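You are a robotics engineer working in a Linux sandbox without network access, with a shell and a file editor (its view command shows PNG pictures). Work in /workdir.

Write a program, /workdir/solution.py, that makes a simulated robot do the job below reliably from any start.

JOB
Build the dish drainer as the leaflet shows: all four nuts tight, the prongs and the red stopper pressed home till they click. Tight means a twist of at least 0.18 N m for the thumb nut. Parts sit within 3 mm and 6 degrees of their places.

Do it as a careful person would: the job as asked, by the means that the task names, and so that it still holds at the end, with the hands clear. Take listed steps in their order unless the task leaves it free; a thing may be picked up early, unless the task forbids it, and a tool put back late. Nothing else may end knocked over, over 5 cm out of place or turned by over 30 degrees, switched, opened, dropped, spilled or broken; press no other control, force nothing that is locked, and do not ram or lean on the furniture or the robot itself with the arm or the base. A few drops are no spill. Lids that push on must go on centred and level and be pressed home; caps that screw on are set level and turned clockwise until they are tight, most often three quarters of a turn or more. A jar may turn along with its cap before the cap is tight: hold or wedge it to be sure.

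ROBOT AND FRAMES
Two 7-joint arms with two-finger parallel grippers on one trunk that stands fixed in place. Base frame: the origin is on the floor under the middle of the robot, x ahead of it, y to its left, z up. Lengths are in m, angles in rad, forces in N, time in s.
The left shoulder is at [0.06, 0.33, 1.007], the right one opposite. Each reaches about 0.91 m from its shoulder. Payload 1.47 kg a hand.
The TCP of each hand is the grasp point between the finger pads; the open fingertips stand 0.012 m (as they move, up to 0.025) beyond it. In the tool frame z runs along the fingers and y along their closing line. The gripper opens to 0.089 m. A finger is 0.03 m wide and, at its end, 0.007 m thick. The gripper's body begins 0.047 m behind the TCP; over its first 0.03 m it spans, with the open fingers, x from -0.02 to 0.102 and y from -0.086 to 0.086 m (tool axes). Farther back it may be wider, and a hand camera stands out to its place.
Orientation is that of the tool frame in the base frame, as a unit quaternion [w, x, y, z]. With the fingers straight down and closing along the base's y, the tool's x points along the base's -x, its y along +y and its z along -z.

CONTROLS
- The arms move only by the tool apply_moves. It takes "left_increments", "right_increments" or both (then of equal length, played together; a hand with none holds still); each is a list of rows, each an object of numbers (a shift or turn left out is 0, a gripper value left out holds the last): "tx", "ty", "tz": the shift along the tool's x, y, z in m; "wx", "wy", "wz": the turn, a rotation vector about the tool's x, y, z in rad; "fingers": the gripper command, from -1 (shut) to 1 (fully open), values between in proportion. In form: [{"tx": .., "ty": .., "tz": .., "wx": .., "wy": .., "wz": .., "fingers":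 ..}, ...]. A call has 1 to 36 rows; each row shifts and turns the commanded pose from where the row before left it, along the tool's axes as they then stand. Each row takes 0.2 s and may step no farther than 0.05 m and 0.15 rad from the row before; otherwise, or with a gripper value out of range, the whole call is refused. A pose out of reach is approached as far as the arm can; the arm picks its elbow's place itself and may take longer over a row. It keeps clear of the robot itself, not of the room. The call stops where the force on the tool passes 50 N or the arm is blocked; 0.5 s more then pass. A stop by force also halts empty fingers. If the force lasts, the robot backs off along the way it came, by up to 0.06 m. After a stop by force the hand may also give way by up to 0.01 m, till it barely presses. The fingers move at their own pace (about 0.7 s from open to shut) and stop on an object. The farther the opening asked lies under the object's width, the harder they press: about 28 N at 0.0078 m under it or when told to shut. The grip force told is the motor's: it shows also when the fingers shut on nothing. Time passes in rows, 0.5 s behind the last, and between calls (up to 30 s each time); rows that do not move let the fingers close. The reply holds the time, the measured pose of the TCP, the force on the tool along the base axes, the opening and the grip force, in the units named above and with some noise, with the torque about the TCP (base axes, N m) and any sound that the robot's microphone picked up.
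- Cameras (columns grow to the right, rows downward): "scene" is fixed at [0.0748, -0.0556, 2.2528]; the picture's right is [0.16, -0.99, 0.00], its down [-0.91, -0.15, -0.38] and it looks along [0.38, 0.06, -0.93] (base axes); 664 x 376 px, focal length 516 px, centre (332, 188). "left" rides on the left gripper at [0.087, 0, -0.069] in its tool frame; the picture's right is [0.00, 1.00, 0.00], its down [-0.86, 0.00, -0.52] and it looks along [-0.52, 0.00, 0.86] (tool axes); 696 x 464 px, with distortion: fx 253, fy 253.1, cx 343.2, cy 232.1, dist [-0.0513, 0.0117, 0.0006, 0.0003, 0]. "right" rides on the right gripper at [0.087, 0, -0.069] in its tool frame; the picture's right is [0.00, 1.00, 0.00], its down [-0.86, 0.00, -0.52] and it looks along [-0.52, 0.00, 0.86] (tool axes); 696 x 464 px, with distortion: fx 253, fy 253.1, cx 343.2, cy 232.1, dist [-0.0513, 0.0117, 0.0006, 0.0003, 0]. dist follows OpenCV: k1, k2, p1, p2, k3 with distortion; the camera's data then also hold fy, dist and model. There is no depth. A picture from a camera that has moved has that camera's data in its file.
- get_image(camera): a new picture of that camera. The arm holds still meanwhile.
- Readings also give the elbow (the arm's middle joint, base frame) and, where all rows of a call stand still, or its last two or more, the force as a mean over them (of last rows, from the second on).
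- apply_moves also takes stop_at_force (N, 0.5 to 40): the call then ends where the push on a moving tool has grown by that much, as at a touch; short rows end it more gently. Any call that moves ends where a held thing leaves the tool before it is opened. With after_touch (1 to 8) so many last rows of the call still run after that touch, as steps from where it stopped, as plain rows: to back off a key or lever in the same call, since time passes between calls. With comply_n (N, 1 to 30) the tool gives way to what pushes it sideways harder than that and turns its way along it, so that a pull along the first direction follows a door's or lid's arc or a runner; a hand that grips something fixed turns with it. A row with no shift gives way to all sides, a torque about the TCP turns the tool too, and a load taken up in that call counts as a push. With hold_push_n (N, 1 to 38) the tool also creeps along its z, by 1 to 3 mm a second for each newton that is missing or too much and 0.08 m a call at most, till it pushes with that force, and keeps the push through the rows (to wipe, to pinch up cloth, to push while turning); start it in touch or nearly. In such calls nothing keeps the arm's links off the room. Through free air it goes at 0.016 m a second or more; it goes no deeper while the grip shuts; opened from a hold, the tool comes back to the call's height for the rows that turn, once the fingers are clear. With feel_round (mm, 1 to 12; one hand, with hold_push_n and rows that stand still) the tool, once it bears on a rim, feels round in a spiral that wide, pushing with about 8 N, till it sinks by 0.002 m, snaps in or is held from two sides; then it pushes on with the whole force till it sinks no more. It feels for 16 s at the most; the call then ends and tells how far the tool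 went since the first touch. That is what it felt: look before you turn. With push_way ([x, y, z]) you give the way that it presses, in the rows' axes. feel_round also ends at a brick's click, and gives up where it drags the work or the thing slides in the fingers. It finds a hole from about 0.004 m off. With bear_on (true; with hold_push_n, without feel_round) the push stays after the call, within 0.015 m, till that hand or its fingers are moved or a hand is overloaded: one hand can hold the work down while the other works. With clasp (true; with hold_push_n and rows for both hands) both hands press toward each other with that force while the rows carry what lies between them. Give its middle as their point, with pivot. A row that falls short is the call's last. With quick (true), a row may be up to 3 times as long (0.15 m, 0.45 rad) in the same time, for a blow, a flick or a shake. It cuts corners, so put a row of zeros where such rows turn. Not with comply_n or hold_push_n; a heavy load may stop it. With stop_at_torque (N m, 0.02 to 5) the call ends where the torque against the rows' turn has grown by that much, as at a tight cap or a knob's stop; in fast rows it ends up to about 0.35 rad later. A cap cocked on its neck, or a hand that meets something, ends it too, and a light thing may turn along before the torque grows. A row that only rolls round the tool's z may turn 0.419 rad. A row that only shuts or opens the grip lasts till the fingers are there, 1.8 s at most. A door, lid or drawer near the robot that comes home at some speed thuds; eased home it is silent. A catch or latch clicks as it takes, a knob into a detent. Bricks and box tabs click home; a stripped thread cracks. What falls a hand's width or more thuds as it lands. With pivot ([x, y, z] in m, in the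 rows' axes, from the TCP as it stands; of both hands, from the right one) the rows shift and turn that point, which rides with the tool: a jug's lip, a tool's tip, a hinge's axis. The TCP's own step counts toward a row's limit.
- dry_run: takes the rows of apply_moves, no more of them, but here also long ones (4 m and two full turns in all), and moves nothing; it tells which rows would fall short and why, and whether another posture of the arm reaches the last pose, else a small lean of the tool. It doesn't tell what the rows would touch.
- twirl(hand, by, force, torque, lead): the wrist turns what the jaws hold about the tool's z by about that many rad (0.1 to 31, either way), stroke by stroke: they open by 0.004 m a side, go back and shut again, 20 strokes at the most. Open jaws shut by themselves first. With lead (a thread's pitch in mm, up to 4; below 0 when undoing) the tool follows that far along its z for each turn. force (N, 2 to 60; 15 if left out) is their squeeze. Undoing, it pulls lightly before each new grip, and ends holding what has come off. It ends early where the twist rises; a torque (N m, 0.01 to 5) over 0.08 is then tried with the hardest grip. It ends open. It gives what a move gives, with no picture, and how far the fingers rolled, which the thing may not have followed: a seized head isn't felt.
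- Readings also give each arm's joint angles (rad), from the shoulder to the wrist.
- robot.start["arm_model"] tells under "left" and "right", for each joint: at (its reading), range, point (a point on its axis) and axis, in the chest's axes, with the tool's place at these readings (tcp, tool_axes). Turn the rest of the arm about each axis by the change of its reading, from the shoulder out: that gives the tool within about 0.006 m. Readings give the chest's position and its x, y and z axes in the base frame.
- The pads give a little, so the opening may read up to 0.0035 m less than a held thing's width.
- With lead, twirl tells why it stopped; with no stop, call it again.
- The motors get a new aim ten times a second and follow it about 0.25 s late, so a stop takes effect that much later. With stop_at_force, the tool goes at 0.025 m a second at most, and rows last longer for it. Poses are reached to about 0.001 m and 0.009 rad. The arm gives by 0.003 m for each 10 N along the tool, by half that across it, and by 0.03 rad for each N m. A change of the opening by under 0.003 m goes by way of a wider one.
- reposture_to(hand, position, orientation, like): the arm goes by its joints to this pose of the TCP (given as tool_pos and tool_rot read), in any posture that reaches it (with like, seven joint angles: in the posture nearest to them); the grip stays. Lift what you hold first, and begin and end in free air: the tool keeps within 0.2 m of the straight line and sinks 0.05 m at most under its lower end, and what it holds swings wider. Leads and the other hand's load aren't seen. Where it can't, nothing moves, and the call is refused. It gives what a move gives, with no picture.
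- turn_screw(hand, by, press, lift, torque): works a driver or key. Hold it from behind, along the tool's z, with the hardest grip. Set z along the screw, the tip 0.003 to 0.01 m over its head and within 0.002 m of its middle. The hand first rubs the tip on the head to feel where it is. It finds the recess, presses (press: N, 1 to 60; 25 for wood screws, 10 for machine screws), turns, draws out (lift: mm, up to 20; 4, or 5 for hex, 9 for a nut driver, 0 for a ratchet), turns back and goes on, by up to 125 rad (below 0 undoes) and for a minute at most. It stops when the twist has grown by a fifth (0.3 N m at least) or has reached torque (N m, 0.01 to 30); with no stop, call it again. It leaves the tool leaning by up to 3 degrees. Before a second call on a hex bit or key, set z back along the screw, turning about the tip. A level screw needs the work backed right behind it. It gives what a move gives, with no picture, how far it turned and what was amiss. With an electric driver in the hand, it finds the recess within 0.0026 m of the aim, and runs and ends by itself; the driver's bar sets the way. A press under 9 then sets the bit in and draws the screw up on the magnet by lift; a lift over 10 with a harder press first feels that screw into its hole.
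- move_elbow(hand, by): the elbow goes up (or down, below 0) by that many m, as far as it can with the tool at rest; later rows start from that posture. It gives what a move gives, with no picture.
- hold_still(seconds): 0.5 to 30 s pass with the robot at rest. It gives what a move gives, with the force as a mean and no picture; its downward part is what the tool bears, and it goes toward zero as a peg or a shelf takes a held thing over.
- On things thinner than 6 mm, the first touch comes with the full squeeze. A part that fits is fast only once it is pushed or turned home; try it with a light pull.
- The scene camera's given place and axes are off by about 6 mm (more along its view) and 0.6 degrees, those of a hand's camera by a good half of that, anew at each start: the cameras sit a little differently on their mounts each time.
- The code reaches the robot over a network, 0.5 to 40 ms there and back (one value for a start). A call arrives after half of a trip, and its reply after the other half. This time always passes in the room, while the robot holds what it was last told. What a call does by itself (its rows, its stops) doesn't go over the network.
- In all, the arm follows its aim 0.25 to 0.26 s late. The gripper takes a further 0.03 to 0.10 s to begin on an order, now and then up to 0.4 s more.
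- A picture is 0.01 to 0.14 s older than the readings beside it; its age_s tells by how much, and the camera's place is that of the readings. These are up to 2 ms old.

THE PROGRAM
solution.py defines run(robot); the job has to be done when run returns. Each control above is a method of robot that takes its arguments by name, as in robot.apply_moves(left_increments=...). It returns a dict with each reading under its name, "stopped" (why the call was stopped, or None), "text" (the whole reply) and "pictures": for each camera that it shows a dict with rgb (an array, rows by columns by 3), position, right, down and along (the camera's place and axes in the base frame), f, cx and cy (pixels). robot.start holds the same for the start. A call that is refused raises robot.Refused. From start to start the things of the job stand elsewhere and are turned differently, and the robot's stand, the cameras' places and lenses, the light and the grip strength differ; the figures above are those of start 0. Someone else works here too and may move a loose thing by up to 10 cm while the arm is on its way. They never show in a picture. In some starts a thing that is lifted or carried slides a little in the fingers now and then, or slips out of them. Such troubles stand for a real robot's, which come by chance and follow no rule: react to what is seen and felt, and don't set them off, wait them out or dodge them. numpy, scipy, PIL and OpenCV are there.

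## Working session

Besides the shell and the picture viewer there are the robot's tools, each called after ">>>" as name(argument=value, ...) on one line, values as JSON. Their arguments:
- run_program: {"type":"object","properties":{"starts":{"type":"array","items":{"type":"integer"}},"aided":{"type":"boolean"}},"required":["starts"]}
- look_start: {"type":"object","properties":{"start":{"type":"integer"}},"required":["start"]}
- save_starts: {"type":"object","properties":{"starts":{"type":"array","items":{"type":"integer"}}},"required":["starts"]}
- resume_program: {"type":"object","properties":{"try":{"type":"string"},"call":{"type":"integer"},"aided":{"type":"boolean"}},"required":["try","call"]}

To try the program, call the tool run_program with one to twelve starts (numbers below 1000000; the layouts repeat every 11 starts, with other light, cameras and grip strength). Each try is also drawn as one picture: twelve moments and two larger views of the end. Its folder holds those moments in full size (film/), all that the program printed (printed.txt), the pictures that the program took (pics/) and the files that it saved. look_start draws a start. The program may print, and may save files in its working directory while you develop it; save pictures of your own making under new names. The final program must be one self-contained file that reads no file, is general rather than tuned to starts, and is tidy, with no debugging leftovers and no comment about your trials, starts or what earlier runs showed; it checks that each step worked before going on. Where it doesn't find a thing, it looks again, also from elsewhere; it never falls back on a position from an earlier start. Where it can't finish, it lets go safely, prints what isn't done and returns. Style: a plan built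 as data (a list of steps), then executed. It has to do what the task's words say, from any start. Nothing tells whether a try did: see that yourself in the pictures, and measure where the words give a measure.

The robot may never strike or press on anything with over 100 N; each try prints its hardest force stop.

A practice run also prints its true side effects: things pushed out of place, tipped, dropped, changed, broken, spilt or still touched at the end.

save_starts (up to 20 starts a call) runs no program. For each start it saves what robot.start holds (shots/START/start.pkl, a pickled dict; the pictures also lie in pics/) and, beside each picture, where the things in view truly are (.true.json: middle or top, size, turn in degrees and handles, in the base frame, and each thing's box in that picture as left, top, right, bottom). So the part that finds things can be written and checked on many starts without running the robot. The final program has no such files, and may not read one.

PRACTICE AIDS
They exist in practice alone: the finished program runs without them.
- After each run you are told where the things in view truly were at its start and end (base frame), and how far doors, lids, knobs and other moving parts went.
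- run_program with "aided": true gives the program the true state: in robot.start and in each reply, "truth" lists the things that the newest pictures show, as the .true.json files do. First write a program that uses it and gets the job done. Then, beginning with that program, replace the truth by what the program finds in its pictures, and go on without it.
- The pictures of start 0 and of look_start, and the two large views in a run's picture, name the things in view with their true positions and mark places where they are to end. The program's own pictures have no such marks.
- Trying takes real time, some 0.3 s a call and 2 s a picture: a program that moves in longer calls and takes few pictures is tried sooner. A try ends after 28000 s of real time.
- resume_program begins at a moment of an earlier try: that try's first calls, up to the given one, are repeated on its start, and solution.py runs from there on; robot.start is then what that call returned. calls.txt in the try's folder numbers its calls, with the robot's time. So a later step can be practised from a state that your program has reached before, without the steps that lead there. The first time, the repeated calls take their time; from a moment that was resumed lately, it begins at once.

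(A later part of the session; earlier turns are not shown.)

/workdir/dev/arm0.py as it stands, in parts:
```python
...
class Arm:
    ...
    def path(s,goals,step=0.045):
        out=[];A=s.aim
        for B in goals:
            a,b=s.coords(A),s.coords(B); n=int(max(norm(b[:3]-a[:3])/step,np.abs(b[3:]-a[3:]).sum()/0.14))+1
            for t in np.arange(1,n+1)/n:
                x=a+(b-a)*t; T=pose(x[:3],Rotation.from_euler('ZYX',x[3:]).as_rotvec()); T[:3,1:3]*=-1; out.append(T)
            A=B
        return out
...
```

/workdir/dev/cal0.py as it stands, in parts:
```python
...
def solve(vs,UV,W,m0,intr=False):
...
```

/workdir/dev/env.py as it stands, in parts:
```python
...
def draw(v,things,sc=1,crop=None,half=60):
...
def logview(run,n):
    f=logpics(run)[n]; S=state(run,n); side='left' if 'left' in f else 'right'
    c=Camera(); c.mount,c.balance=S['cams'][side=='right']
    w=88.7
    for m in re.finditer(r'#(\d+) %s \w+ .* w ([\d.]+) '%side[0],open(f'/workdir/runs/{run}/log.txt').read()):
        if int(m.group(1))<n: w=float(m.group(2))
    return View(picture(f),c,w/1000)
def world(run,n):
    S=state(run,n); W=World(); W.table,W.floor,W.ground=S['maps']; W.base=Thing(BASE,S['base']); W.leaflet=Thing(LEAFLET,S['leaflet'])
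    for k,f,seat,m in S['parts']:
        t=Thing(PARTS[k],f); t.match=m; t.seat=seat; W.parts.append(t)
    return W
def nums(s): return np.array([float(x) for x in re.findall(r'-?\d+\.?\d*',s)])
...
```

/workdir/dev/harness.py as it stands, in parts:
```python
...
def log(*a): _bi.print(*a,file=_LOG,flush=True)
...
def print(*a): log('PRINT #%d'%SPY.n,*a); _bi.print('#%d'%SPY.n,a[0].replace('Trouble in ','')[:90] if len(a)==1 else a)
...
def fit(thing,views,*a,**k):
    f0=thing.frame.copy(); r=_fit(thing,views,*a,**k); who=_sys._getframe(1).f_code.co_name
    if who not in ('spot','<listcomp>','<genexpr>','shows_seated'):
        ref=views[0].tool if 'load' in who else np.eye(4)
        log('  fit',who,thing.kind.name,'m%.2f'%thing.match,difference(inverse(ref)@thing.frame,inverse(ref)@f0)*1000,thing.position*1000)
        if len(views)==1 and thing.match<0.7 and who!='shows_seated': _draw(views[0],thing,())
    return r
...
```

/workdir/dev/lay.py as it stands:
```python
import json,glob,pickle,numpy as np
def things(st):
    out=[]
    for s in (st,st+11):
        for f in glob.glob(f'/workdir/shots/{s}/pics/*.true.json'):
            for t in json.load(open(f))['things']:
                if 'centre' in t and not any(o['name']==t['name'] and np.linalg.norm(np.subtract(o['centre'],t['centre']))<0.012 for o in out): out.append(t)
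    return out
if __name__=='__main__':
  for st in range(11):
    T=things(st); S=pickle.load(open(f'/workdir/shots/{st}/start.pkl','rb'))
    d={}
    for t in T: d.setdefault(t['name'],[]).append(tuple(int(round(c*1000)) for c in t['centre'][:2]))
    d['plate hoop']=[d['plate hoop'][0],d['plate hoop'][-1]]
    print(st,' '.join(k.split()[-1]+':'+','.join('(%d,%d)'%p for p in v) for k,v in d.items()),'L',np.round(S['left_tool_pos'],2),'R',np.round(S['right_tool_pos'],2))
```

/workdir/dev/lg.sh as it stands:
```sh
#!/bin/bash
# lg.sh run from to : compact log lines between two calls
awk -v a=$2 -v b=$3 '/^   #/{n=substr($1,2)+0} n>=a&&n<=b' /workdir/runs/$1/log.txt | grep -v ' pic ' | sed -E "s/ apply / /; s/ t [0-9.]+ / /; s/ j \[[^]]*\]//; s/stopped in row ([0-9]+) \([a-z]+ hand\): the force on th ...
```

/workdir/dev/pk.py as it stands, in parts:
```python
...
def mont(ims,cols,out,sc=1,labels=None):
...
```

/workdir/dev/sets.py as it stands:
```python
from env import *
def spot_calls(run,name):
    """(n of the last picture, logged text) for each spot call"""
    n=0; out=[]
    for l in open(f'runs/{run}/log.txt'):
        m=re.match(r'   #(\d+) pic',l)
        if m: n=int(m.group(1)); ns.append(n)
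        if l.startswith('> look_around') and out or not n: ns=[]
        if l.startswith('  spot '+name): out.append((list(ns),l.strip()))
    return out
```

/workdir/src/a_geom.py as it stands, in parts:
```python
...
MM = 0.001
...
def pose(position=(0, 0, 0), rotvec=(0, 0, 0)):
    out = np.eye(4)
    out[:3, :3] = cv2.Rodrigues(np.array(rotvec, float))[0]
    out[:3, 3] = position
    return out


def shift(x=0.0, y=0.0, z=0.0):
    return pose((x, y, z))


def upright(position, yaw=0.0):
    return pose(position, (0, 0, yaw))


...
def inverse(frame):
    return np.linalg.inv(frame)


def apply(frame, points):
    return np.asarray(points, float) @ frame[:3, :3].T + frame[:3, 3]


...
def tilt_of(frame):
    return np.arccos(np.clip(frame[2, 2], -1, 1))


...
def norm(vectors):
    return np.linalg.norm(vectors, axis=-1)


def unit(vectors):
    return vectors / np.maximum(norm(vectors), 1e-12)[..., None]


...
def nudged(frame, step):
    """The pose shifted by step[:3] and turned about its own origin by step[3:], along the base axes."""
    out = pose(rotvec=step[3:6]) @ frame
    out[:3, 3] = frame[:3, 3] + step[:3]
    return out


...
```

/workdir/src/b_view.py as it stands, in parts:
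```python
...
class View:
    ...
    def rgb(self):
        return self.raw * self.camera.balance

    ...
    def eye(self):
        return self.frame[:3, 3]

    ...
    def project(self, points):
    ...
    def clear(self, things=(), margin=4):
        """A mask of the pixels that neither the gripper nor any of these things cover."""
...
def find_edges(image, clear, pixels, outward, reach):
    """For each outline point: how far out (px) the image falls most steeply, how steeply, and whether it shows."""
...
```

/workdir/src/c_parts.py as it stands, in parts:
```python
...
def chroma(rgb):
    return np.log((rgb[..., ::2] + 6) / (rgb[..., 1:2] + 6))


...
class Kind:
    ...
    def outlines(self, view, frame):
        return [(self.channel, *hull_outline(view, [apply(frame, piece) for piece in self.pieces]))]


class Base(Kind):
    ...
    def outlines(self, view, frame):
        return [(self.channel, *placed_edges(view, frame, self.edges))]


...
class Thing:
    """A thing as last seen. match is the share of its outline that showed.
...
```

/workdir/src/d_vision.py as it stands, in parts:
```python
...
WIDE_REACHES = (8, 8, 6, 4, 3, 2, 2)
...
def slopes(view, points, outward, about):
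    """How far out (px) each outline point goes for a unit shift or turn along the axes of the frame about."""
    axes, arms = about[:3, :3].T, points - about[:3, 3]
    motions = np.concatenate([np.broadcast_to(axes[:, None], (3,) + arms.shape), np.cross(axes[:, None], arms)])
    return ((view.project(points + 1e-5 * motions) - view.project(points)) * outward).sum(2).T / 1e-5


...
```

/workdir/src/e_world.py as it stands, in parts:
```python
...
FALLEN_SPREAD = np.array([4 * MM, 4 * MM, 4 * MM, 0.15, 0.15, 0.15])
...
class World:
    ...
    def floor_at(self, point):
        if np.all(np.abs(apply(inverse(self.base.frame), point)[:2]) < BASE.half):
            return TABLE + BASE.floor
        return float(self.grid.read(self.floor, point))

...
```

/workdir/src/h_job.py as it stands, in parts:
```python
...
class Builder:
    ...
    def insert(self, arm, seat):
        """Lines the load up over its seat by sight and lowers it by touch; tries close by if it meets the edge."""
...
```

View /workdir/tmp/a.png

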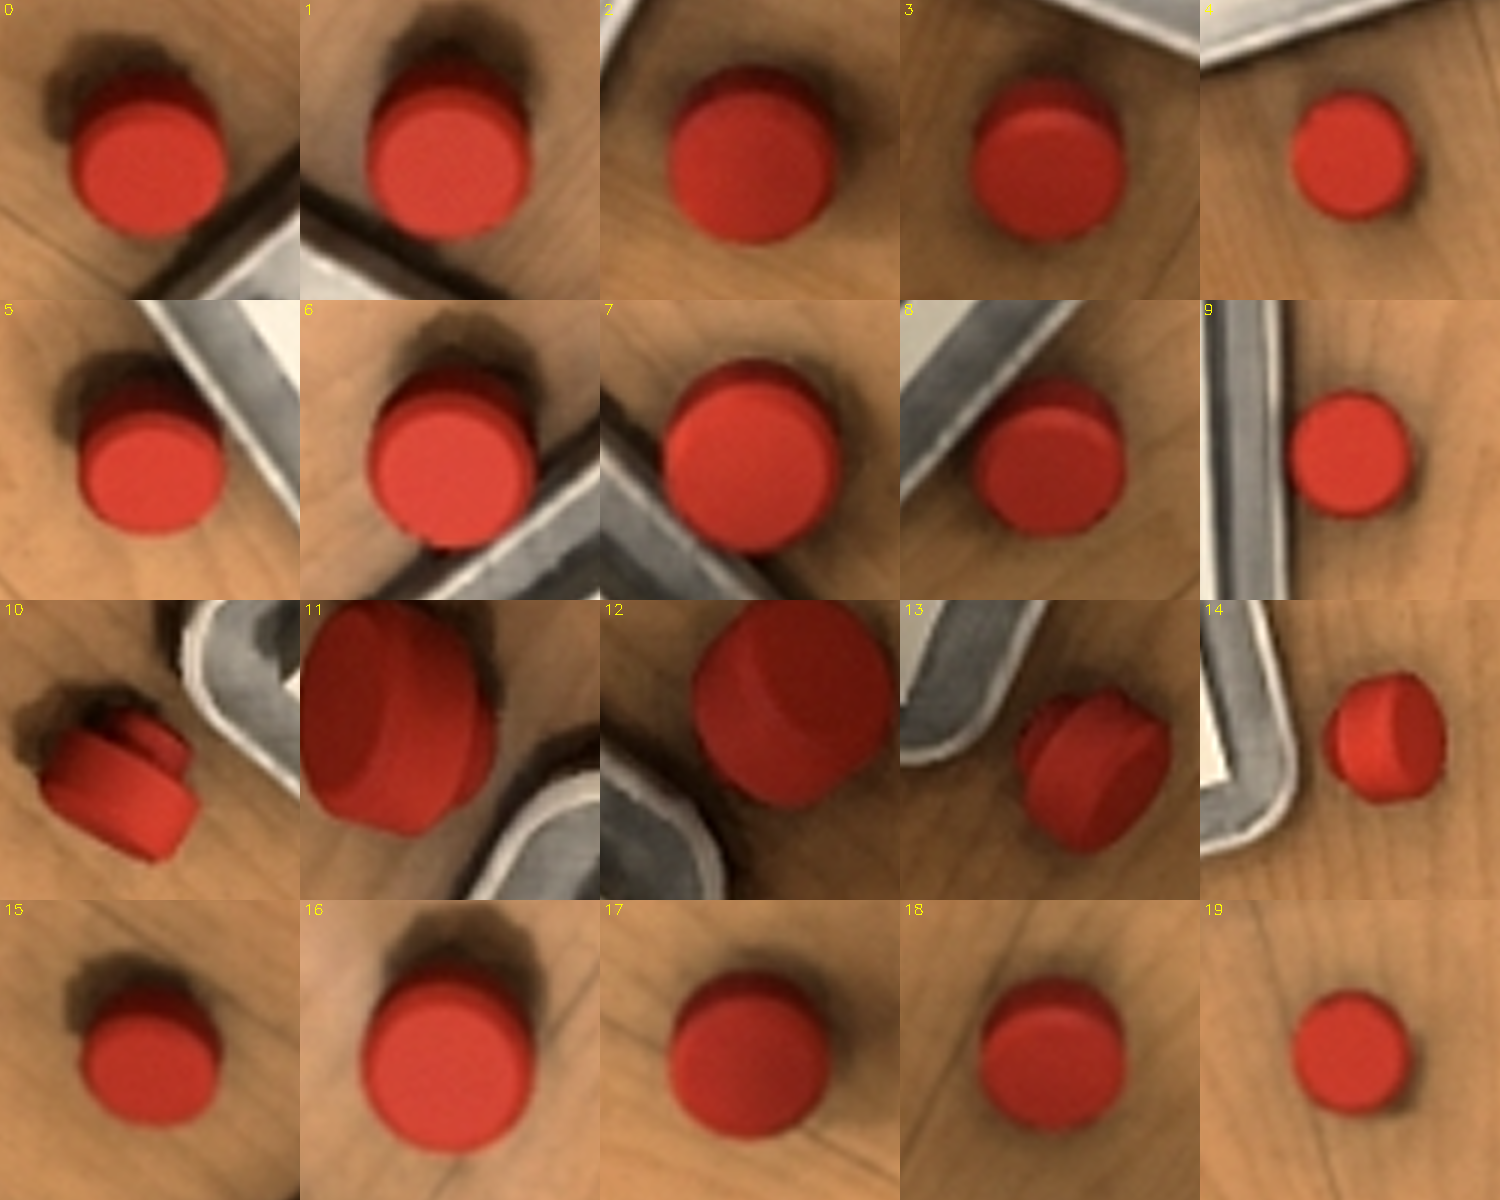

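```bash
cd /workdir && cat > tmp/v1.py <<'E'
import sys; sys.path.insert(0,'/workdir/dev')
from sets import *
from scipy.optimize import least_squares
data=[]
for run in ('017_start158','017_start159','017_start163','017_start160'):
    ns,l=spot_calls(run,'stopper')[1]; p=nums(l)[:3]*MM; p[2]=0.74; vs=[logview(run,n) for n in ns[-5:]]
    if '160' in run:
        t=max((fit(Thing(STOPPER,upright(p+(0,0,0.005),y)@pose(rotvec=(0.9,0,0))),vs,FALLEN_SPREAD,None,WIDE_REACHES) for y in np.arange(8)*np.pi/4),key=lambda t:t.match)
    else: t=fit(Thing(STOPPER,upright(p)),vs,reaches=WIDE_REACHES)
    print(run,t.match,t.position*1000,np.degrees(tilt_of(t.frame))); data.append((t,vs))
def mk(q):
    class S(Stopper): profiles=[[(0,q[0]),(q[1],q[0])],[(q[1],q[2]),(q[3],q[2]),(q[5],q[4])]]
    return S()
for mode in ('lin','chroma'):
  q=np.array([7.5,6,12,11,11,16.]); fr=[t.frame for t,_ in data]
  for it in range(6):
    rows=[];rhs=[];W=[]
    for i,(t,vs) in enumerate(data):
        for v in vs:
            img=v.rgb@np.float32(STOPPER.channel) if mode=='lin' else 60*np.clip(chroma(v.rgb)[...,0],0.45,1.1)
            k=mk(q); _,P,N=k.outlines(v,fr[i])[0]; f,s,ok=find_edges(img,v.clear(),v.project(P),N,3)
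            L=apply(inverse(fr[i]),P)/MM; r=norm(L[:,:2]); rad=unit(L*[1,1,0])@fr[i][:3,:3].T
            d=lambda m:((v.project(P+1e-5*m)-v.project(P))*N).sum(1)/1e-2
            dr,dz=d(rad),d(fr[i][:3,2][None]); stem=r<q[0]+.2; z=L[:,2]
            top=np.clip((z-q[3])/(q[5]-q[3]),0,1)
            J=np.zeros((len(P),6+6*len(data)))
            J[:,0]=dr*stem; J[:,1]=dz*~stem*(z<q[1]+.05); J[:,2]=dr*~stem*(1-top); J[:,3]=dz*(1-top)*(z>q[3]-.05); J[:,4]=dr*top; J[:,5]=dz*top
            J[:,6+6*i:12+6*i]=slopes(v,P,N,upright(fr[i][:3,3]))*(np.array([1,1,0,0,0,0])*MM if i<3 else np.array([MM,MM,MM,.05,.05,0]))
            rows.append(J);rhs.append(f);W.append(ok*np.clip(s/20,0,1)**2/(1+f**2))
    J,b,w=np.vstack(rows),np.hstack(rhs),np.hstack(W)
    x=np.linalg.solve(J.T*w@J+np.eye(J.shape[1])*.5,J.T@(w*b)); q+=x[:6]
    for i in range(4): fr[i]=nudged(fr[i],x[6+6*i:12+6*i]*np.array([MM,MM,MM,.05,.05,0]))
  print(mode,q,'rms',np.sqrt((w*b*b).sum()/w.sum()),'within1',np.mean(abs(b)<1),np.degrees(tilt_of(fr[3])),fr[3][2,3])
ims=[draw(v,[t],6,t.middle,25) for t,vs in data for v in vs]
mont(ims,5,'tmp/a.png',0.8)
E
python tmp/v1.py
```

```text
017_start158 0.7760436274319876 [ 644.64 -464.55  740.  ] 0.0
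017_start159 0.6017953410277644 [ 712.35 -293.85  740.  ] 0.0
017_start163 0.7685292016942098 [ 686.81 -450.25  740.  ] 0.0
017_start160 0.8983834173247617 [ 760.24 -477.86  744.89] 47.61433204703013
lin [ 7.51  6.8  11.83 12.61 12.02 15.88] rms 0.39105688873264993 within1 0.9357923497267759 46.29343845534702 0.744331455660325
chroma [ 7.8   6.87 11.78 13.12 11.97 15.74] rms 0.43580782457643635 within1 0.9221476510067114 44.85688858749498 0.7439879756119978
```

```bash
cd /workdir && cat > tmp/v2.py <<'E'
import sys; sys.path.insert(0,'/workdir/dev')
from sets import *
def reloc(run,name):
    out=[];n=0
    for l in open(f'runs/{run}/log.txt'):
        m=re.match(r'   #(\d+) pic',l)
        if m: n=int(m.group(1))
        m=re.match(r'  fit relocate %s m([\d.]+)'%name,l)
        if m and float(m.group(1))>0.55: out.append((n,nums(l)[-3:]*MM))
    return out
def refit(K,data,q):
  def mk(q):
    class S(type(K)): profiles=[[(0,q[0]),(q[1],q[0])],[(q[1],q[2]),(q[3],q[2]),(q[5],q[4])]]
    return S()
  fr=[t.frame for t,_ in data]; q=np.array(q,float)
  for it in range(6):
    rows=[];rhs=[];W=[];k=mk(q)
    for i,(t,vs) in enumerate(data):
        for v in vs:
            img=v.rgb@np.float32(K.channel)
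            _,P,N=k.outlines(v,fr[i])[0]; f,s,ok=find_edges(img,v.clear(),v.project(P),N,3)
            L=apply(inverse(fr[i]),P)/MM; r=norm(L[:,:2]); rad=unit(L*[1,1,0])@fr[i][:3,:3].T
            d=lambda m:((v.project(P+1e-5*m)-v.project(P))*N).sum(1)/1e-2
            dr,dz=d(rad),d(fr[i][:3,2][None]); stem=r<q[0]+.2; z=L[:,2]
            top=np.clip((z-q[3])/(q[5]-q[3]),0,1)
            J=np.zeros((len(P),6+2*len(data)))
            J[:,0]=dr*stem; J[:,1]=dz*~stem*(z<q[1]+.05); J[:,2]=dr*~stem*(1-top); J[:,4]=dr*top; J[:,5]=dz*top
            J[:,6+2*i:8+2*i]=slopes(v,P,N,upright(fr[i][:3,3]))[:,:2]*MM
            rows.append(J);rhs.append(f);W.append(ok*np.clip(s/20,0,1)**2/(1+f**2))
    J,b,w=np.vstack(rows),np.hstack(rhs),np.hstack(W)
    if it in (0,5): print(K.name,q,'rms',np.sqrt((w*b*b).sum()/w.sum()),'within1',np.mean(abs(b)<1))
    x=np.linalg.solve(J.T*w@J+np.eye(J.shape[1])*.5,J.T@(w*b)); q+=x[:6]
    for i in range(len(data)): fr[i]=shift(*x[6+2*i:8+2*i]*MM)@fr[i]
  return k,fr
data=[]
for run in ('017_start158','017_start159','017_start163'):
    ns,l=spot_calls(run,'stopper')[1]; p=nums(l)[:3]*MM; p[2]=0.74
    ns=ns[-5:]+[n for n,x in reloc(run,'stopper')[:2] if norm(x[:2]-p[:2])<.004]; vs=[logview(run,n) for n in ns]
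    data.append((fit(Thing(STOPPER,upright(p)),vs,reaches=WIDE_REACHES),vs))
k,fr=refit(STOPPER,data,[7.5,6,12,13,11,16])
ims=[draw(v,[Thing(k,f)],4,t.middle,35) for (t,vs),f in zip(data[:2],fr) for v in vs[-7:]]
data=[]
for run in ('017_start155','017_start161','017_start162','017_start163','017_start164','017_start157'):
    for ns,l in spot_calls(run,'nut')[1:]:
        if len(ns)==5:
            vs=[logview(run,n) for n in ns]; p=nums(l)[:3]*MM; p[2]=world(run,ns[-1]).floor_at(p)
            t=fit(Thing(NUT,upright(p)),vs,reaches=WIDE_REACHES); print(run,ns[-1],t.position*1000,t.match); data.append((t,vs)); break
k,fr=refit(NUT,data,[9,4.3,12.7,13,12.7,16])
ims+=[draw(v,[Thing(k,f)][:i%2],5.6,t.middle,25) for (t,vs),f in zip(data[:3],fr) for i,v in enumerate([vs[0],vs[0],vs[1],vs[1],vs[2],vs[2],vs[3]])]
mont(ims,7,'tmp/a.png',1)
E
python tmp/v2.py; grep -h -B12 -A1 "seated stopper" runs/017_start159/log.txt | grep -E "snap|seated stopper|check_load" | cut -c1-200 | head; grep -h "seated stopper" runs/017_start160/log.txt
```

```text
stopper [ 7.5  6.  12.  13.  11.  16. ] rms 0.638245722823723 within1 0.7579214195183777
stopper [ 8.53  7.04 11.93 13.   11.92 16.47] rms 0.43735533928050707 within1 0.8770114942528736
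017_start155 375 [520.77 284.41 744.  ] 0.7730064153073475
017_start161 158 [364.27 414.25 744.  ] 0.8210770242891235
017_start162 134 [502.95 444.92 744.  ] 0.7282189406188471
017_start163 235 [608.98 418.81 744.  ] 0.7810271095206234
017_start164 322 [677.35 426.93 744.  ] 0.7235527627308329
017_start157 125 [524.37 472.45 740.  ] 0.919774756553808
nut [ 9.   4.3 12.7 13.  12.7 16. ] rms 0.579111429874172 within1 0.6993060909791827
nut [11.81  3.93 13.22 13.   13.13 14.55] rms 0.4680316024295192 within1 0.7580645161290323
  fit check_load stopper m0.99 [-0.  -0.1 -0.1  0.  -2.2  0. ] [478.9 -76.1 766.5]
   #782 r apply 8 t 1103.9 [491.3 -69.5 782.8] F [0.0, 0.0, 0.6] Tz 0.03 w 23.7 27.5 j [ 0.4  0.2 -0.1  0.3] {'stop_at_force': 4} STOP stopped in row 6 (right hand): the force on the tool changed by a
  seated stopper True m0.98 [ 0.3 -0.4  0.2  1.8  0.3 -0. ]
  seated stopper False m0.00 [ 0.3 -0.4  0.2  1.8  0.3 -0. ]
  seated stopper True m0.98 [ 0.5 -0.   0.1  0.3  6.2 -0. ]
  seated stopper True m0.98 [ 0.2 -0.3  0.3  3.6 -0.1 -0.1]
  seated stopper False m0.00 [ 0.2 -0.3  0.3  3.6 -0.1 -0.1]
  seated stopper True m1.00 [ 0.6 -0.1  0.2  2.4  5.2  0.1]
  seated stopper False m0.00 [ 0.6 -0.1  0.2  2.4  5.2  0.1]
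  seated stopper True m0.99 [ 0.6 -0.1  0.2  1.7  5.2  0.1]
```

View /workdir/tmp/a.png

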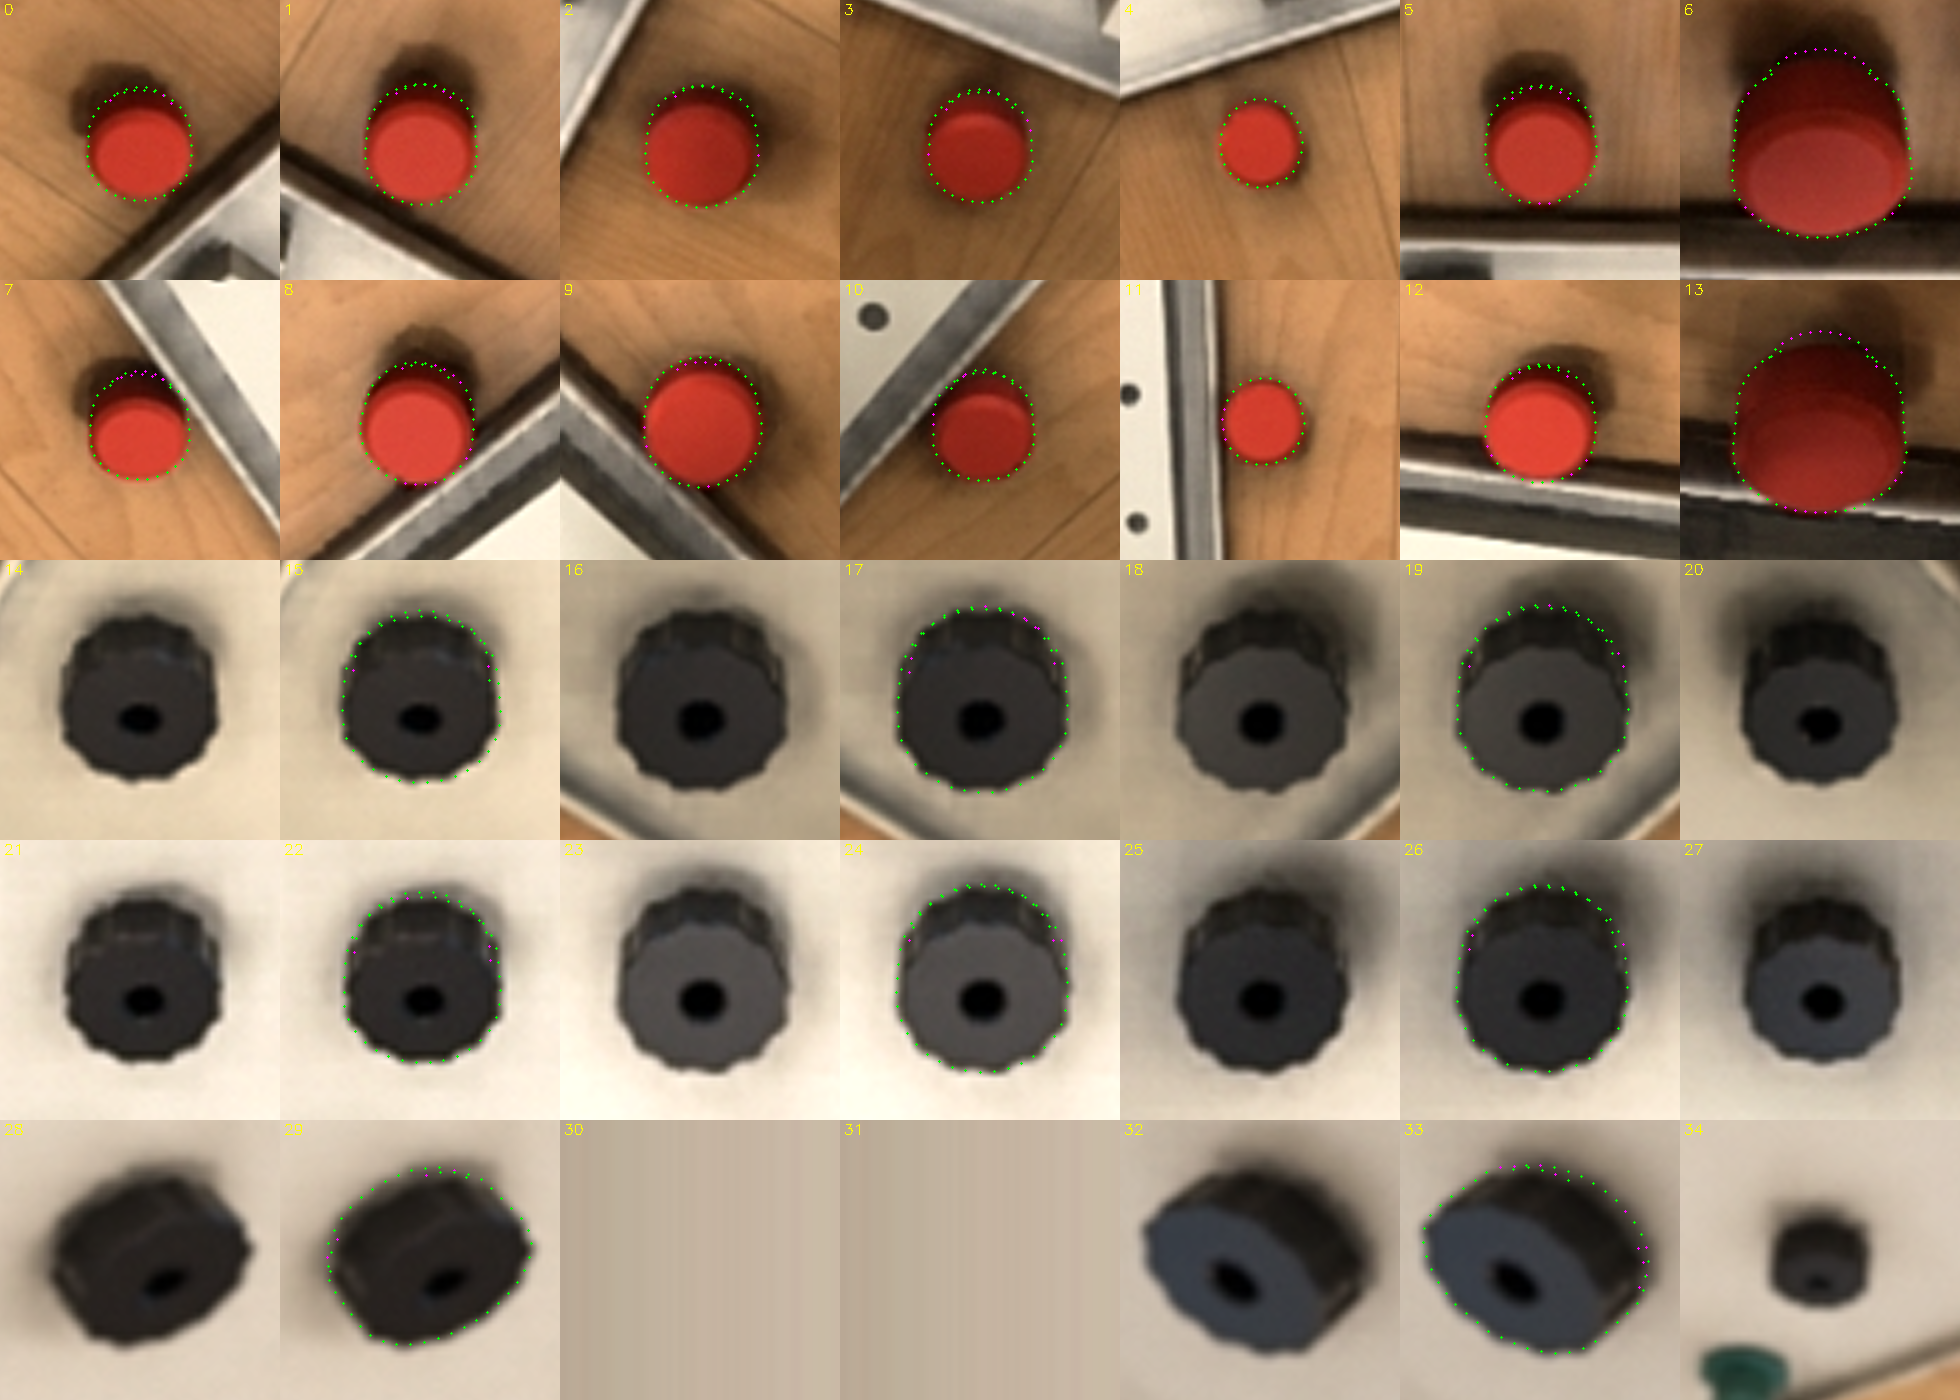

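```bash
cd /workdir && for r in 014_start131 014_start132 014_start133 014_start136 017_start159 017_start160 013_start122 011_start122 011_start129; do echo $r; awk "/pick_up \('stopper/{p=1} /pick_up \('(green|pink|prong)/{p=0} p" runs/$r/log.txt | grep -E "pick_up|apply 1 .* w 2[34]\.[0-9] |stop_at_force': (4|12)|snap" | awk '/pick_up/{f=1;print;next} /apply 1 /{if(f)print;f=0;next} /w 2[34]/{print}' | sed -E "s/ j \[[^]]*\]//; s/STOP[^{]*//; s/ t [0-9.]+//; s/ F .* w / w /; s/ +/ /g" | tail -4 | cut -c1-150; done
```

```text
014_start131
014_start132
014_start133
014_start136
017_start159
> pick_up ('stopper', 'right', array([ 712.7, -293.3, 742.3]), 'cost 2.7 lean -0.15')
 #771 r apply 1 [ 724.1 -293.1 774.7] w 23.7 27.9 
 #782 r apply 8 [491.3 -69.5 782.8] w 23.7 27.5 {'stop_at_force': 4} {'heard': 'snap'}
017_start160
 #958 r apply 9 [ 522.9 -166.7 787.4] w 24.0 23.2 {'stop_at_force': 4} 
 #964 r apply 8 [ 521.3 -165.2 786.5] w 24.0 23.0 {'stop_at_force': 4} 
 #970 r apply 9 [ 520.8 -165. 786.4] w 24.0 22.5 {'stop_at_force': 4} 
 #976 r apply 9 [ 520.7 -166.4 780.9] w 24.0 22.6 {'stop_at_force': 4} {'heard': 'snap'}
013_start122
> pick_up ('stopper', 'right', array([ 575., -416., 744.]), 'cost 0.5 lean 0.00')
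 #613 r apply 1 [ 574.9 -416.4 778.3] w 24.2 27.9 
 #622 r apply 8 [ 540.1 -223. 783.5] w 24.2 27.9 {'stop_at_force': 4} {'heard': 'snap'}
011_start122
011_start129
> pick_up ('stopper', 'right', array([ 506.6, -283.2, 744. ]), 'cost 0.0 lean 0.00')
 #529 r apply 1 [ 506.8 -283.4 777.5] w 24.0 27.3 
 #538 r apply 7 [509. -76.7 782.7] w 24.0 28.1 {'stop_at_force': 4} {'heard': 'snap'}
```

```bash
cd /workdir && dev/lg.sh 017_start163 970 1016 190 | cut -c1-175; grep -n "#100[5-9] \|#101[0-3] " runs/017_start163/log.txt | grep -o "j \[[^]]*\]" | tr '\n' ' '
```

```text
 spot stopper [ 687. -450.3 761.8] T177 s0.92 m0.91
> pick_up ('stopper', 'right', array([ 687. , -450.3, 761.8]), 'cost 1.9 lean -0.89')
 #971 r 3 [ 595.2 -469. 978.6] F [-0.5, -0.4, -0.1] Tz -0.03 w 43.9 0.1 
 #972 r 7 [ 335.4 -471.3 978.1] F [-0.7, 0.3, 0.2] Tz 0.01 w 43.9 0.1 
 #973 r 3 [ 336.7 -467.6 971.2] F [0.7, -0.3, 0.0] Tz -0.03 w 43.9 0.0 
 #974 r 7 [ 336.5 -458. 950.7] F [-0.2, -0.2, -0.2] Tz -0.04 w 43.9 0.1 
 #975 r 7 [ 337. -450.2 931.6] F [0.2, -0.7, 0.0] Tz -0.01 w 43.9 0.0 
 #976 r repos 0 [ 336.7 -450.5 931.9] F [-0.2, 0.5, 0.7] Tz 0.03 w 43.9 0.0 {'position': [0.337, -0.4502, 0.9316], 'orientation': [0.026, 0.962, -0.106, 0.249], 'like': [-0.55
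 #977 r 7 [ 337.2 -437.9 911.2] F [0.0, -0.4, -0.1] Tz 0.04 w 43.9 0.1 
 #978 r repos 0 [ 337.3 -437.4 911.2] F [-0.9, 0.9, 0.2] Tz 0.02 w 43.9 0.1 {'position': [0.3372, -0.4379, 0.9112], 'orientation': [0.142, 0.855, -0.398, 0.302], 'like': [0.07
 #979 r 7 [ 335.7 -431. 891.8] F [0.8, 0.0, 0.3] Tz 0.01 w 43.9 0.0 
 #980 r 3 [ 422.2 -432.2 891.1] F [0.5, -0.2, 0.0] Tz 0.02 w 43.9 0.1 
 #981 r 7 [ 685.2 -431.3 890.4] F [-0.4, 1.3, 0.4] Tz 0.01 w 43.9 0.0 
 fit relocate stopper m0.99 [ 0.1 0.1 0. 0. 0. -0.2] [ 687.1 -450.2 761.8]
 #983 r 10 [ 686.3 -430.1 796.9] F [0.4, -1.1, -0.4] Tz -0.01 w 43.9 0.1 {force': 8} 
 fit relocate stopper m0.99 [ 0.1 -0. 0. -0. 0. -0.2] [ 687.2 -450.3 761.8]
 #985 r 1 [ 686.3 -430.8 794.2] F [0.0, 0.6, -0.1] Tz 0.01 w 43.9 0.1 
 #986 r 7 [ 686.2 -431.3 767.9] F [-0.7, -0.3, -0.1] Tz 0.05 w 43.9 0.0 {force': 5} 
 #987 r 1 [ 686.3 -431.3 767.9] F [-0.2, -0.2, 0.0] Tz 0.0 w 23.7 28.0 
 #988 r 11 [ 685.3 -430.9 798.2] F [0.2, 0.2, 0.3] Tz -0.01 w 23.7 27.9 {force': 3.5} 
> set_down
 #989 r 4 [ 686.5 -430.7 893.7] F [-0.1, 0.0, -0.1] Tz -0.01 w 23.7 28.0 
 #990 r 7 [ 657.4 -431. 895.6] F [0.7, 0.4, 0.1] Tz 0.02 w 23.7 27.9 
 #991 r 7 [ 627.4 -429.2 897.9] F [0.1, -0.2, -0.5] Tz -0.01 w 23.7 28.2 
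 #992 r repos 0 [ 627.4 -429.1 897.4] F [-0.6, -0.6, -0.8] Tz -0.01 w 23.7 28.5 {'position': [0.6274, -0.4292, 0.8979], 'orientation': [-0.006, 0.96, -0.169, 0.222], 'like': [
 #993 r 8 [ 600.2 -430.1 901.3] F [-0.2, -0.3, 0.5] Tz -0.04 w 23.7 28.0 
 #994 r repos 0 [ 599.9 -430.4 901.2] F [-0.1, -0.1, -0.2] Tz -0.01 w 23.7 28.3 {'position': [0.6002, -0.4301, 0.9013], 'orientation': [-0.083, 0.984, 0.116, 0.105], 'like': [
 #995 r 7 [ 570.8 -428. 902. ] F [0.9, 0.3, -0.5] Tz 0.0 w 23.7 28.4 
 #996 r 7 [ 542.6 -426.9 900.6] F [-0.5, -0.6, 0.0] Tz 0.0 w 23.7 28.3 
 #997 r 7 [ 513.3 -426.3 899.3] F [-0.2, 0.0, 0.3] Tz 0.01 w 23.7 28.1 
 #998 r 7 [ 483.8 -426.7 899. ] F [0.0, 0.1, 0.1] Tz 0.02 w 23.7 28.1 
 #999 r 9 [ 484.2 -426.2 809.5] F [-0.8, 0.2, 0.0] Tz 0.0 w 23.7 28.3 {force': 8} 
 #1000 r 1 [ 483.4 -426.9 805.1] F [0.4, 0.2, -1.1] Tz 0.05 w 23.7 28.3 
 #1001 r 1 [ 483.1 -426.6 803.4] F [-0.3, 0.3, -0.4] Tz 0.04 w 23.7 27.5 
 #1002 r 1 [ 483.5 -425.4 799.1] F [-0.6, 0.4, 0.7] Tz -0.03 w 23.7 27.9 
 #1003 r 14 [ 483.8 -426.5 772.4] F [-0.8, 0.4, 0.6] Tz -0.03 w 23.7 27.7 {force': 4} STOP r12 
 #1004 r 1 [ 484.3 -426.7 773.5] F [-0.2, -0.8, 2.9] Tz 0.01 w 34.5 0.1 
 #1005 r 4 [ 510.2 -401.2 897.3] F [0.1, 0.1, -0.6] Tz 0.0 w 34.5 0.1 
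> look_around
 #1006 r 3 [ 421. -402.5 898.1] F [-0.1, -0.6, -0.1] Tz -0.02 w 88.4 0.1 
 #1007 r 7 [ 263.6 -404.5 886.2] F [-1.0, -0.7, 0.0] Tz 0.01 w 88.4 0.1 STOP r4 the arm was blocked (forearm on something outside){'the right forearm leant on something, up to
PRINT #1007 Trouble in fitting stopper 1 of 1: the right arm fell short: r4 the arm was blocked (forearm on something outside)
> recover
 #1008 r 2 [ 264.9 -408.1 899. ] F [-0.3, 0.7, 0.1] Tz -0.02 w 88.4 0.1 STOP r1 the arm was blocked{'the right forearm leant on something, up to 34 N': '', 'hardest press of b
PRINT #1008 Trouble in fitting stopper 1 of 1: the right arm fell short: r1 the arm was blocked
> recover
 #1009 r 5 [ 264.5 -407.2 898.6] F [-0.2, -0.1, -1.0] Tz 0.01 w 88.4 0.1 STOP r2 the arm was blocked{'the right forearm leant on something, up to 51 N': '', 'hardest press of 
PRINT #1009 Trouble in straightening hoop 1 of 6: the right arm fell short: r2 the arm was blocked
> recover
 #1010 r 5 [ 262.9 -407.8 896.7] F [0.3, -0.2, -0.2] Tz 0.0 w 88.4 0.1 STOP r2 the arm was blocked (forearm on something outside){'the right forearm leant on something, up to 
PRINT #1010 Trouble in straightening hoop 1 of 6: the right arm fell short: r2 the arm was blocked (forearm on something outside)
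> recover
 #1011 r 5 [ 262. -407.9 895.3] F [0.3, -1.1, -0.6] Tz 0.03 w 88.4 0.1 STOP r2 the arm was blocked (forearm on something outside){'the right forearm leant on something, up to 
PRINT #1011 Trouble in straightening hoop 1 of 6: the right arm fell short: r2 the arm was blocked (forearm on something outside)
> recover
 #1012 r 5 [ 261.5 -408.1 895.3] F [0.6, -0.4, 0.8] Tz -0.01 w 88.4 0.0 STOP r2 the arm was blocked{'the right forearm leant on something, up to 34 N': '', 'hardest press of b
PRINT #1012 Trouble in straightening hoop 1 of 6: the right arm fell short: r2 the arm was blocked
> recover
 #1013 r 5 [ 262.2 -408.8 894.6] F [0.1, 0.1, -0.2] Tz -0.02 w 88.4 0.1 STOP r2 the arm was blocked (forearm on something outside){'the right forearm leant on something, up to
PRINT #1013 Trouble in straightening hoop 1 of 6: the right arm fell short: r2 the arm was blocked (forearm on something outside)
> recover
 #1014 r 4 [ 279.7 -403.1 915.6] F [0.5, -0.3, 0.0] Tz 0.01 w 88.4 0.2 {'hardest press of base, trunk or arm so far': '699 N'}
 #1015 r 7 [ 311.6 -392.2 956.5] F [0.5, -0.1, 1.4] Tz 0.01 w 88.4 0.1 {'hardest press of base, trunk or arm so far': '699 N'}
 #1016 r repos 0 [ 311.8 -391.9 956.5] F [1.2, -0.5, -0.1] Tz 0.01 w 88.4 0.2 {'position': [0.3116, -0.3922, 0.9565], 'orientation': [0.057, 0.734, 0.656, -0.165], 'like': [0.
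j [-0.2  0.2 -1.  -1.6] j [-0.1  0.2 -1.  -1.7] j [ 0.6 -0.3 -1.  -1.7] j [ 0.6 -0.3 -1.  -1.7] j [ 0.6 -0.3 -0.9 -1.7] j [ 0.6 -0.3 -0.9 -1.7] j [ 0.6 -0.3 -0.9 -1.6] j [ 0.6 -0.3 -0.9 -1.6] j [ 0.5 -0.3 -0.9 -1.6] 
```

```bash
cd /workdir && ls runs/017_start163 | grep -v -E '^(s|d)[0-9]' ; ls runs/017_start163/film; grep -E "^   #(1005|1006|1007|1008|1165|1166|1167) " runs/017_start163/log.txt | cut -c1-420; grep -E "^ *(1006|1007|1166)[ :]" runs/017_start163/calls.txt | cut -c1-300; grep -h -o "'hardest press[^}]*" runs/01[4-7]*/log.txt | sort | uniq -c; grep -l "leant on" runs/*/log.txt
```

```text
calls.txt
film
film.png
log.txt
pics
printed.txt
solution.py
00_0s.png
01_45s.png
02_141s.png
03_228s.png
04_437s.png
05_671s.png
06_922s.png
07_1139s.png
08_1556s.png
09_1915s.png
10_2481s.png
11_2630s.png
   #1005 r apply 4 t 1532.6 [ 510.2 -401.2  897.3] F [0.1, 0.1, -0.6] Tz 0.0 w 34.5 0.1 j [-0.2  0.2 -1.  -1.6]   
   #1006 r apply 3 t 1534.1 [ 421.  -402.5  898.1] F [-0.1, -0.6, -0.1] Tz -0.02 w 88.4 0.1 j [-0.1  0.2 -1.  -1.7]   
   #1007 r apply 7 t 1537.3 [ 263.6 -404.5  886.2] F [-1.0, -0.7, 0.0] Tz 0.01 w 88.4 0.1 j [ 0.6 -0.3 -1.  -1.7]  STOP stopped in row 4 (right hand): the arm was blocked (forearm on something outside); the commanded pose is now t {'the right forearm leant on something, up to 702 N': '', 'hardest press of base, trunk or arm so far': '699 N'}
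   #1008 r apply 2 t 1538.2 [ 264.9 -408.1  899. ] F [-0.3, 0.7, 0.1] Tz -0.02 w 88.4 0.1 j [ 0.6 -0.3 -1.  -1.7]  STOP stopped in row 1 (right hand): the arm was blocked; the commanded pose is now the measured one {'the right forearm leant on something, up to 34 N': '', 'hardest press of base, trunk or arm so far': '699 N'}
   #1165 r apply 7 t 1787.9 [ 597.9 -334.6  893.9] F [-0.2, -0.2, 0.0] Tz 0.01 w 23.7 28.0 j [-1.3  1.4  1.  -1.4]   {'hardest press of base, trunk or arm so far': '699 N'}
   #1166 r apply 7 t 1788.9 [ 595.6 -333.7  892. ] F [-1.5, -1.6, -1.0] Tz 0.03 w 23.7 28.0 j [-1.3  1.5  0.9 -1.5]  STOP stopped in row 3 (right hand): the arm was blocked (forearm on something outside); the commanded pose is now t {'the right forearm leant on something, up to 55 N': '', 'hardest press of base, trunk or arm so far': '699 N'}
   #1167 r apply 7 t 1790.8 [ 596.7 -334.4  913.1] F [0.0, 0.3, 0.3] Tz -0.01 w 23.7 27.5 j [-1.4  1.5  1.  -1.5] {'stop_at_force': 3.5}  {'the right forearm leant on something, up to 17 N': '', 'hardest press of base, trunk or arm so far': '699 N'}
1006 1534.1 s apply_moves
1007 1537.3 s apply_moves
1166 1788.9 s apply_moves
      7 'hardest press of base, trunk or arm so far': '51 N'
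    671 'hardest press of base, trunk or arm so far': '699 N'
      5 'hardest press of base, trunk or arm so far': '73 N'
runs/014_start130/log.txt
runs/014_start134/log.txt
runs/014_start140/log.txt
runs/017_start163/log.txt
```

```bash
cd /workdir && cat dev/t12.py; ls dev; cat dev/kin.py 2>/dev/null | head -60; python - <<'E'
import sys; sys.path.insert(0,'/workdir/dev')
import lay
for st in range(11):
    print(st,[(t['name'],t.get('centre') or t.get('top'),t.get('size'),t.get('yaw')) for t in lay.things(st) if 'towel' in t['name'] or 'table' in t['name']])
E
```

```text
from env import *
import t7
class Fake:
    class Refused(Exception): pass
    def __init__(s,st):
        s.start=S=pickle.load(open(f'/workdir/shots/{st}/start.pkl','rb')); s.q={h:np.array(S[h+'_joint angles']) for h in('left','right')}; s.rec=[]; s.tag=''; s.dev=[]
        s.aim={h:s.fk(h,s.q[h])[2] for h in s.q}; s.start=dict(S,**s.reply())
    def fk(s,h,q):
        M=s.start['arm_model'][h]; c=s.start['chest position']; P=np.add(M['point'],c); T0=np.eye(4); T0[:3,:3]=Rotation.from_matrix(np.array(M['tool_axes']).T).as_matrix(); T0[:3,3]=np.add(M['tcp'],c)
        T=np.eye(4); pts=[];ax=[]
        for p,a,d in zip(P,unit(np.array(M['axis'])),q-np.array(M['at'])):
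            R=pose(p,a*d); R[:3,3]-=R[:3,:3]@p; T=T@R; pts.append(T[:3,:3]@p+T[:3,3]); ax.append(T[:3,:3]@a)
        return np.array(pts),np.array(ax),T@T0
    def ik(s,h,q,goal,n=3,like=None):
        for _ in range(n):
            pts,ax,T=s.fk(h,q); J=np.c_[np.cross(ax,T[:3,3]-pts),ax].T; Ji=np.linalg.pinv(J)
            q=q+Ji@difference(goal,T)+(0 if like is None else 0.3*(np.eye(7)-Ji@J)@(like-q))
        return q
    def reply(s):
        r=dict(stopped=None,text='')
        for h in s.q: r.update({h+'_tool_pos':s.aim[h][:3,3],h+'_tool_rot':np.roll(Rotation.from_matrix(s.aim[h][:3,:3]).as_quat(),1),h+'_width':0.04,h+'_joint angles':s.q[h].copy()})
        return r
    def apply_moves(s,**k):
        h='left' if 'left_increments' in k else 'right'
        for row in k[h+'_increments']:
            v=[row.get(a,0) for a in('tx','ty','tz','wx','wy','wz')]; s.aim[h]=s.aim[h]@pose(v[:3],v[3:]); s.q[h]=s.ik(h,s.q[h],s.aim[h])
            s.rec.append((h,s.tag,s.q[h],s.fk(h,s.q[h])[0],s.aim[h][:3,3]))
        return s.reply()
    def reposture_to(s,hand,position,orientation,like):
        q0=s.q[hand]; s.q[hand]=s.ik(hand,s.ik(hand,q0,s.aim[hand],15,np.array(like)),s.aim[hand]); s.dev.append(norm(s.fk(hand,(q0+s.q[hand])/2)[2][:3,3]-s.aim[hand][:3,3])); return s.reply()
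for st in map(int,sys.argv[1:]):
    R=Fake(st); t7.R=R; B=t7.builder(110+st); W=B.world
    Arm.look=lambda s:None
    for arm in B.arms:
        inward = spin(-arm.sign * max(arm.sign * arm.bearing(arm.aim) + 0.1, 0))
        ahead = shift(*arm.shoulder) @ inward @ shift(*-arm.shoulder) @ arm.aim
        arm.go(shift(z=arm.rest[2, 3] - ahead[2, 3]) @ ahead, arm.rest); arm.untwist()
    R.tag='survey'
    for a in B.arms: B.look_over_table(a)
    R.tag='around'
    for a in B.arms[::-1]: B.look_around(a,W.base.position)
    W.move_base(plan_drag(W,B.arms))
    def visit(a,tool): B.travel(a,tool); a.go(tool); B.rise(a)
    def pick(c): R.tag=c.thing.kind.name; visit(c.arm,c.thing.frame@c.grip); B.load=c.thing; B.hold=inverse(c.grip)
    def down(a,p): visit(a,p@inverse(B.hold)); B.load.frame=p; B.load=None
    B.pick_up=pick; B.set_down=down
    for s in assembly_plan()[2:]:
        if s.action is Builder.fit_part:
            c=B.choose(*s.arguments); pick(c); down(c.arm,c.target); c.thing.seat=s.arguments[1]
        else:
            nut=W.seated(*s.arguments); a=max(B.arms,key=lambda arm: plan_strokes(W, arm, nut)[1] + 0.6 * (arm is B.busy)); visit(a,plan_strokes(W,a,nut)[0])
    B.withdraw()
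    rr=[r for r in R.rec if r[0]=='right']; w=min(rr,key=lambda r:r[3][3,1]); Q=np.abs([r[2] for r in R.rec])
    rows=np.flatnonzero(W.table.any(1)); cols=np.flatnonzero(W.table.any(0)); wall=-.9+.002*rows[0]; near=.002*cols[0]
    def gap(r):
        P=np.vstack([np.linspace(a,b,8) for a,b in zip(r[3][3:],np.vstack([r[3][4:],r[4]]))]); return norm(P-np.c_[np.clip(P[:,0],near-.4,near+.08),0*P[:,0]+wall+.07,np.minimum(P[:,2],1.21)]).min()
    g=min(rr[12:],key=gap)
    print(st,'wall %.2f near %.2f'%(wall,near),'elbow',w[3][3],w[1],'gap %.3f'%gap(g),g[1],g[4],'qmax',Q.max(0)[[0,2,4,6]],'n',len(R.dev),'dev %.3f'%max(R.dev),flush=True)
    if os.environ.get('V'):
        i=(Q[:,2]>1.2).argmax()
        for r in R.rec[i-14:i+3:2]: print(r[0],r[1],r[2],r[4],r[3][3])
    e=[B.arms[r[0]=='right'].bend(R.fk(r[0],r[2])[2])-abs(r[2][5]) for r in R.rec[::5]]; print('   bend err',np.percentile(e,[5,50,95]),'min j6',Q[:,5].min().round(2))
arm0.py
c_calib_tracks.py
cal.pkl
cal0.py
cal9.pkl
e1.py
e2.py
e3.py
e4.py
e5.py
e6.py
e7.py
ed.py
env.py
flake.py
goon.py
harness.py
keys.py
lay.py
lg.sh
lib0.py
meas.py
meas2.py
mkresume.py
mont.py
pk.py
sets.py
stats.py
t1.py
t10.py
t11.py
t12.py
t13.py
t14.py
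t15.py
t16.py
t17.py
t2.py
t3.py
t4.py
t5.py
t6.py
t7.py
t8.py
t9.py
worlds.pkl
x1.py
x2.py
0 []
1 []
2 []
3 []
4 []
5 []
6 []
7 []
8 []
9 []
10 []
```

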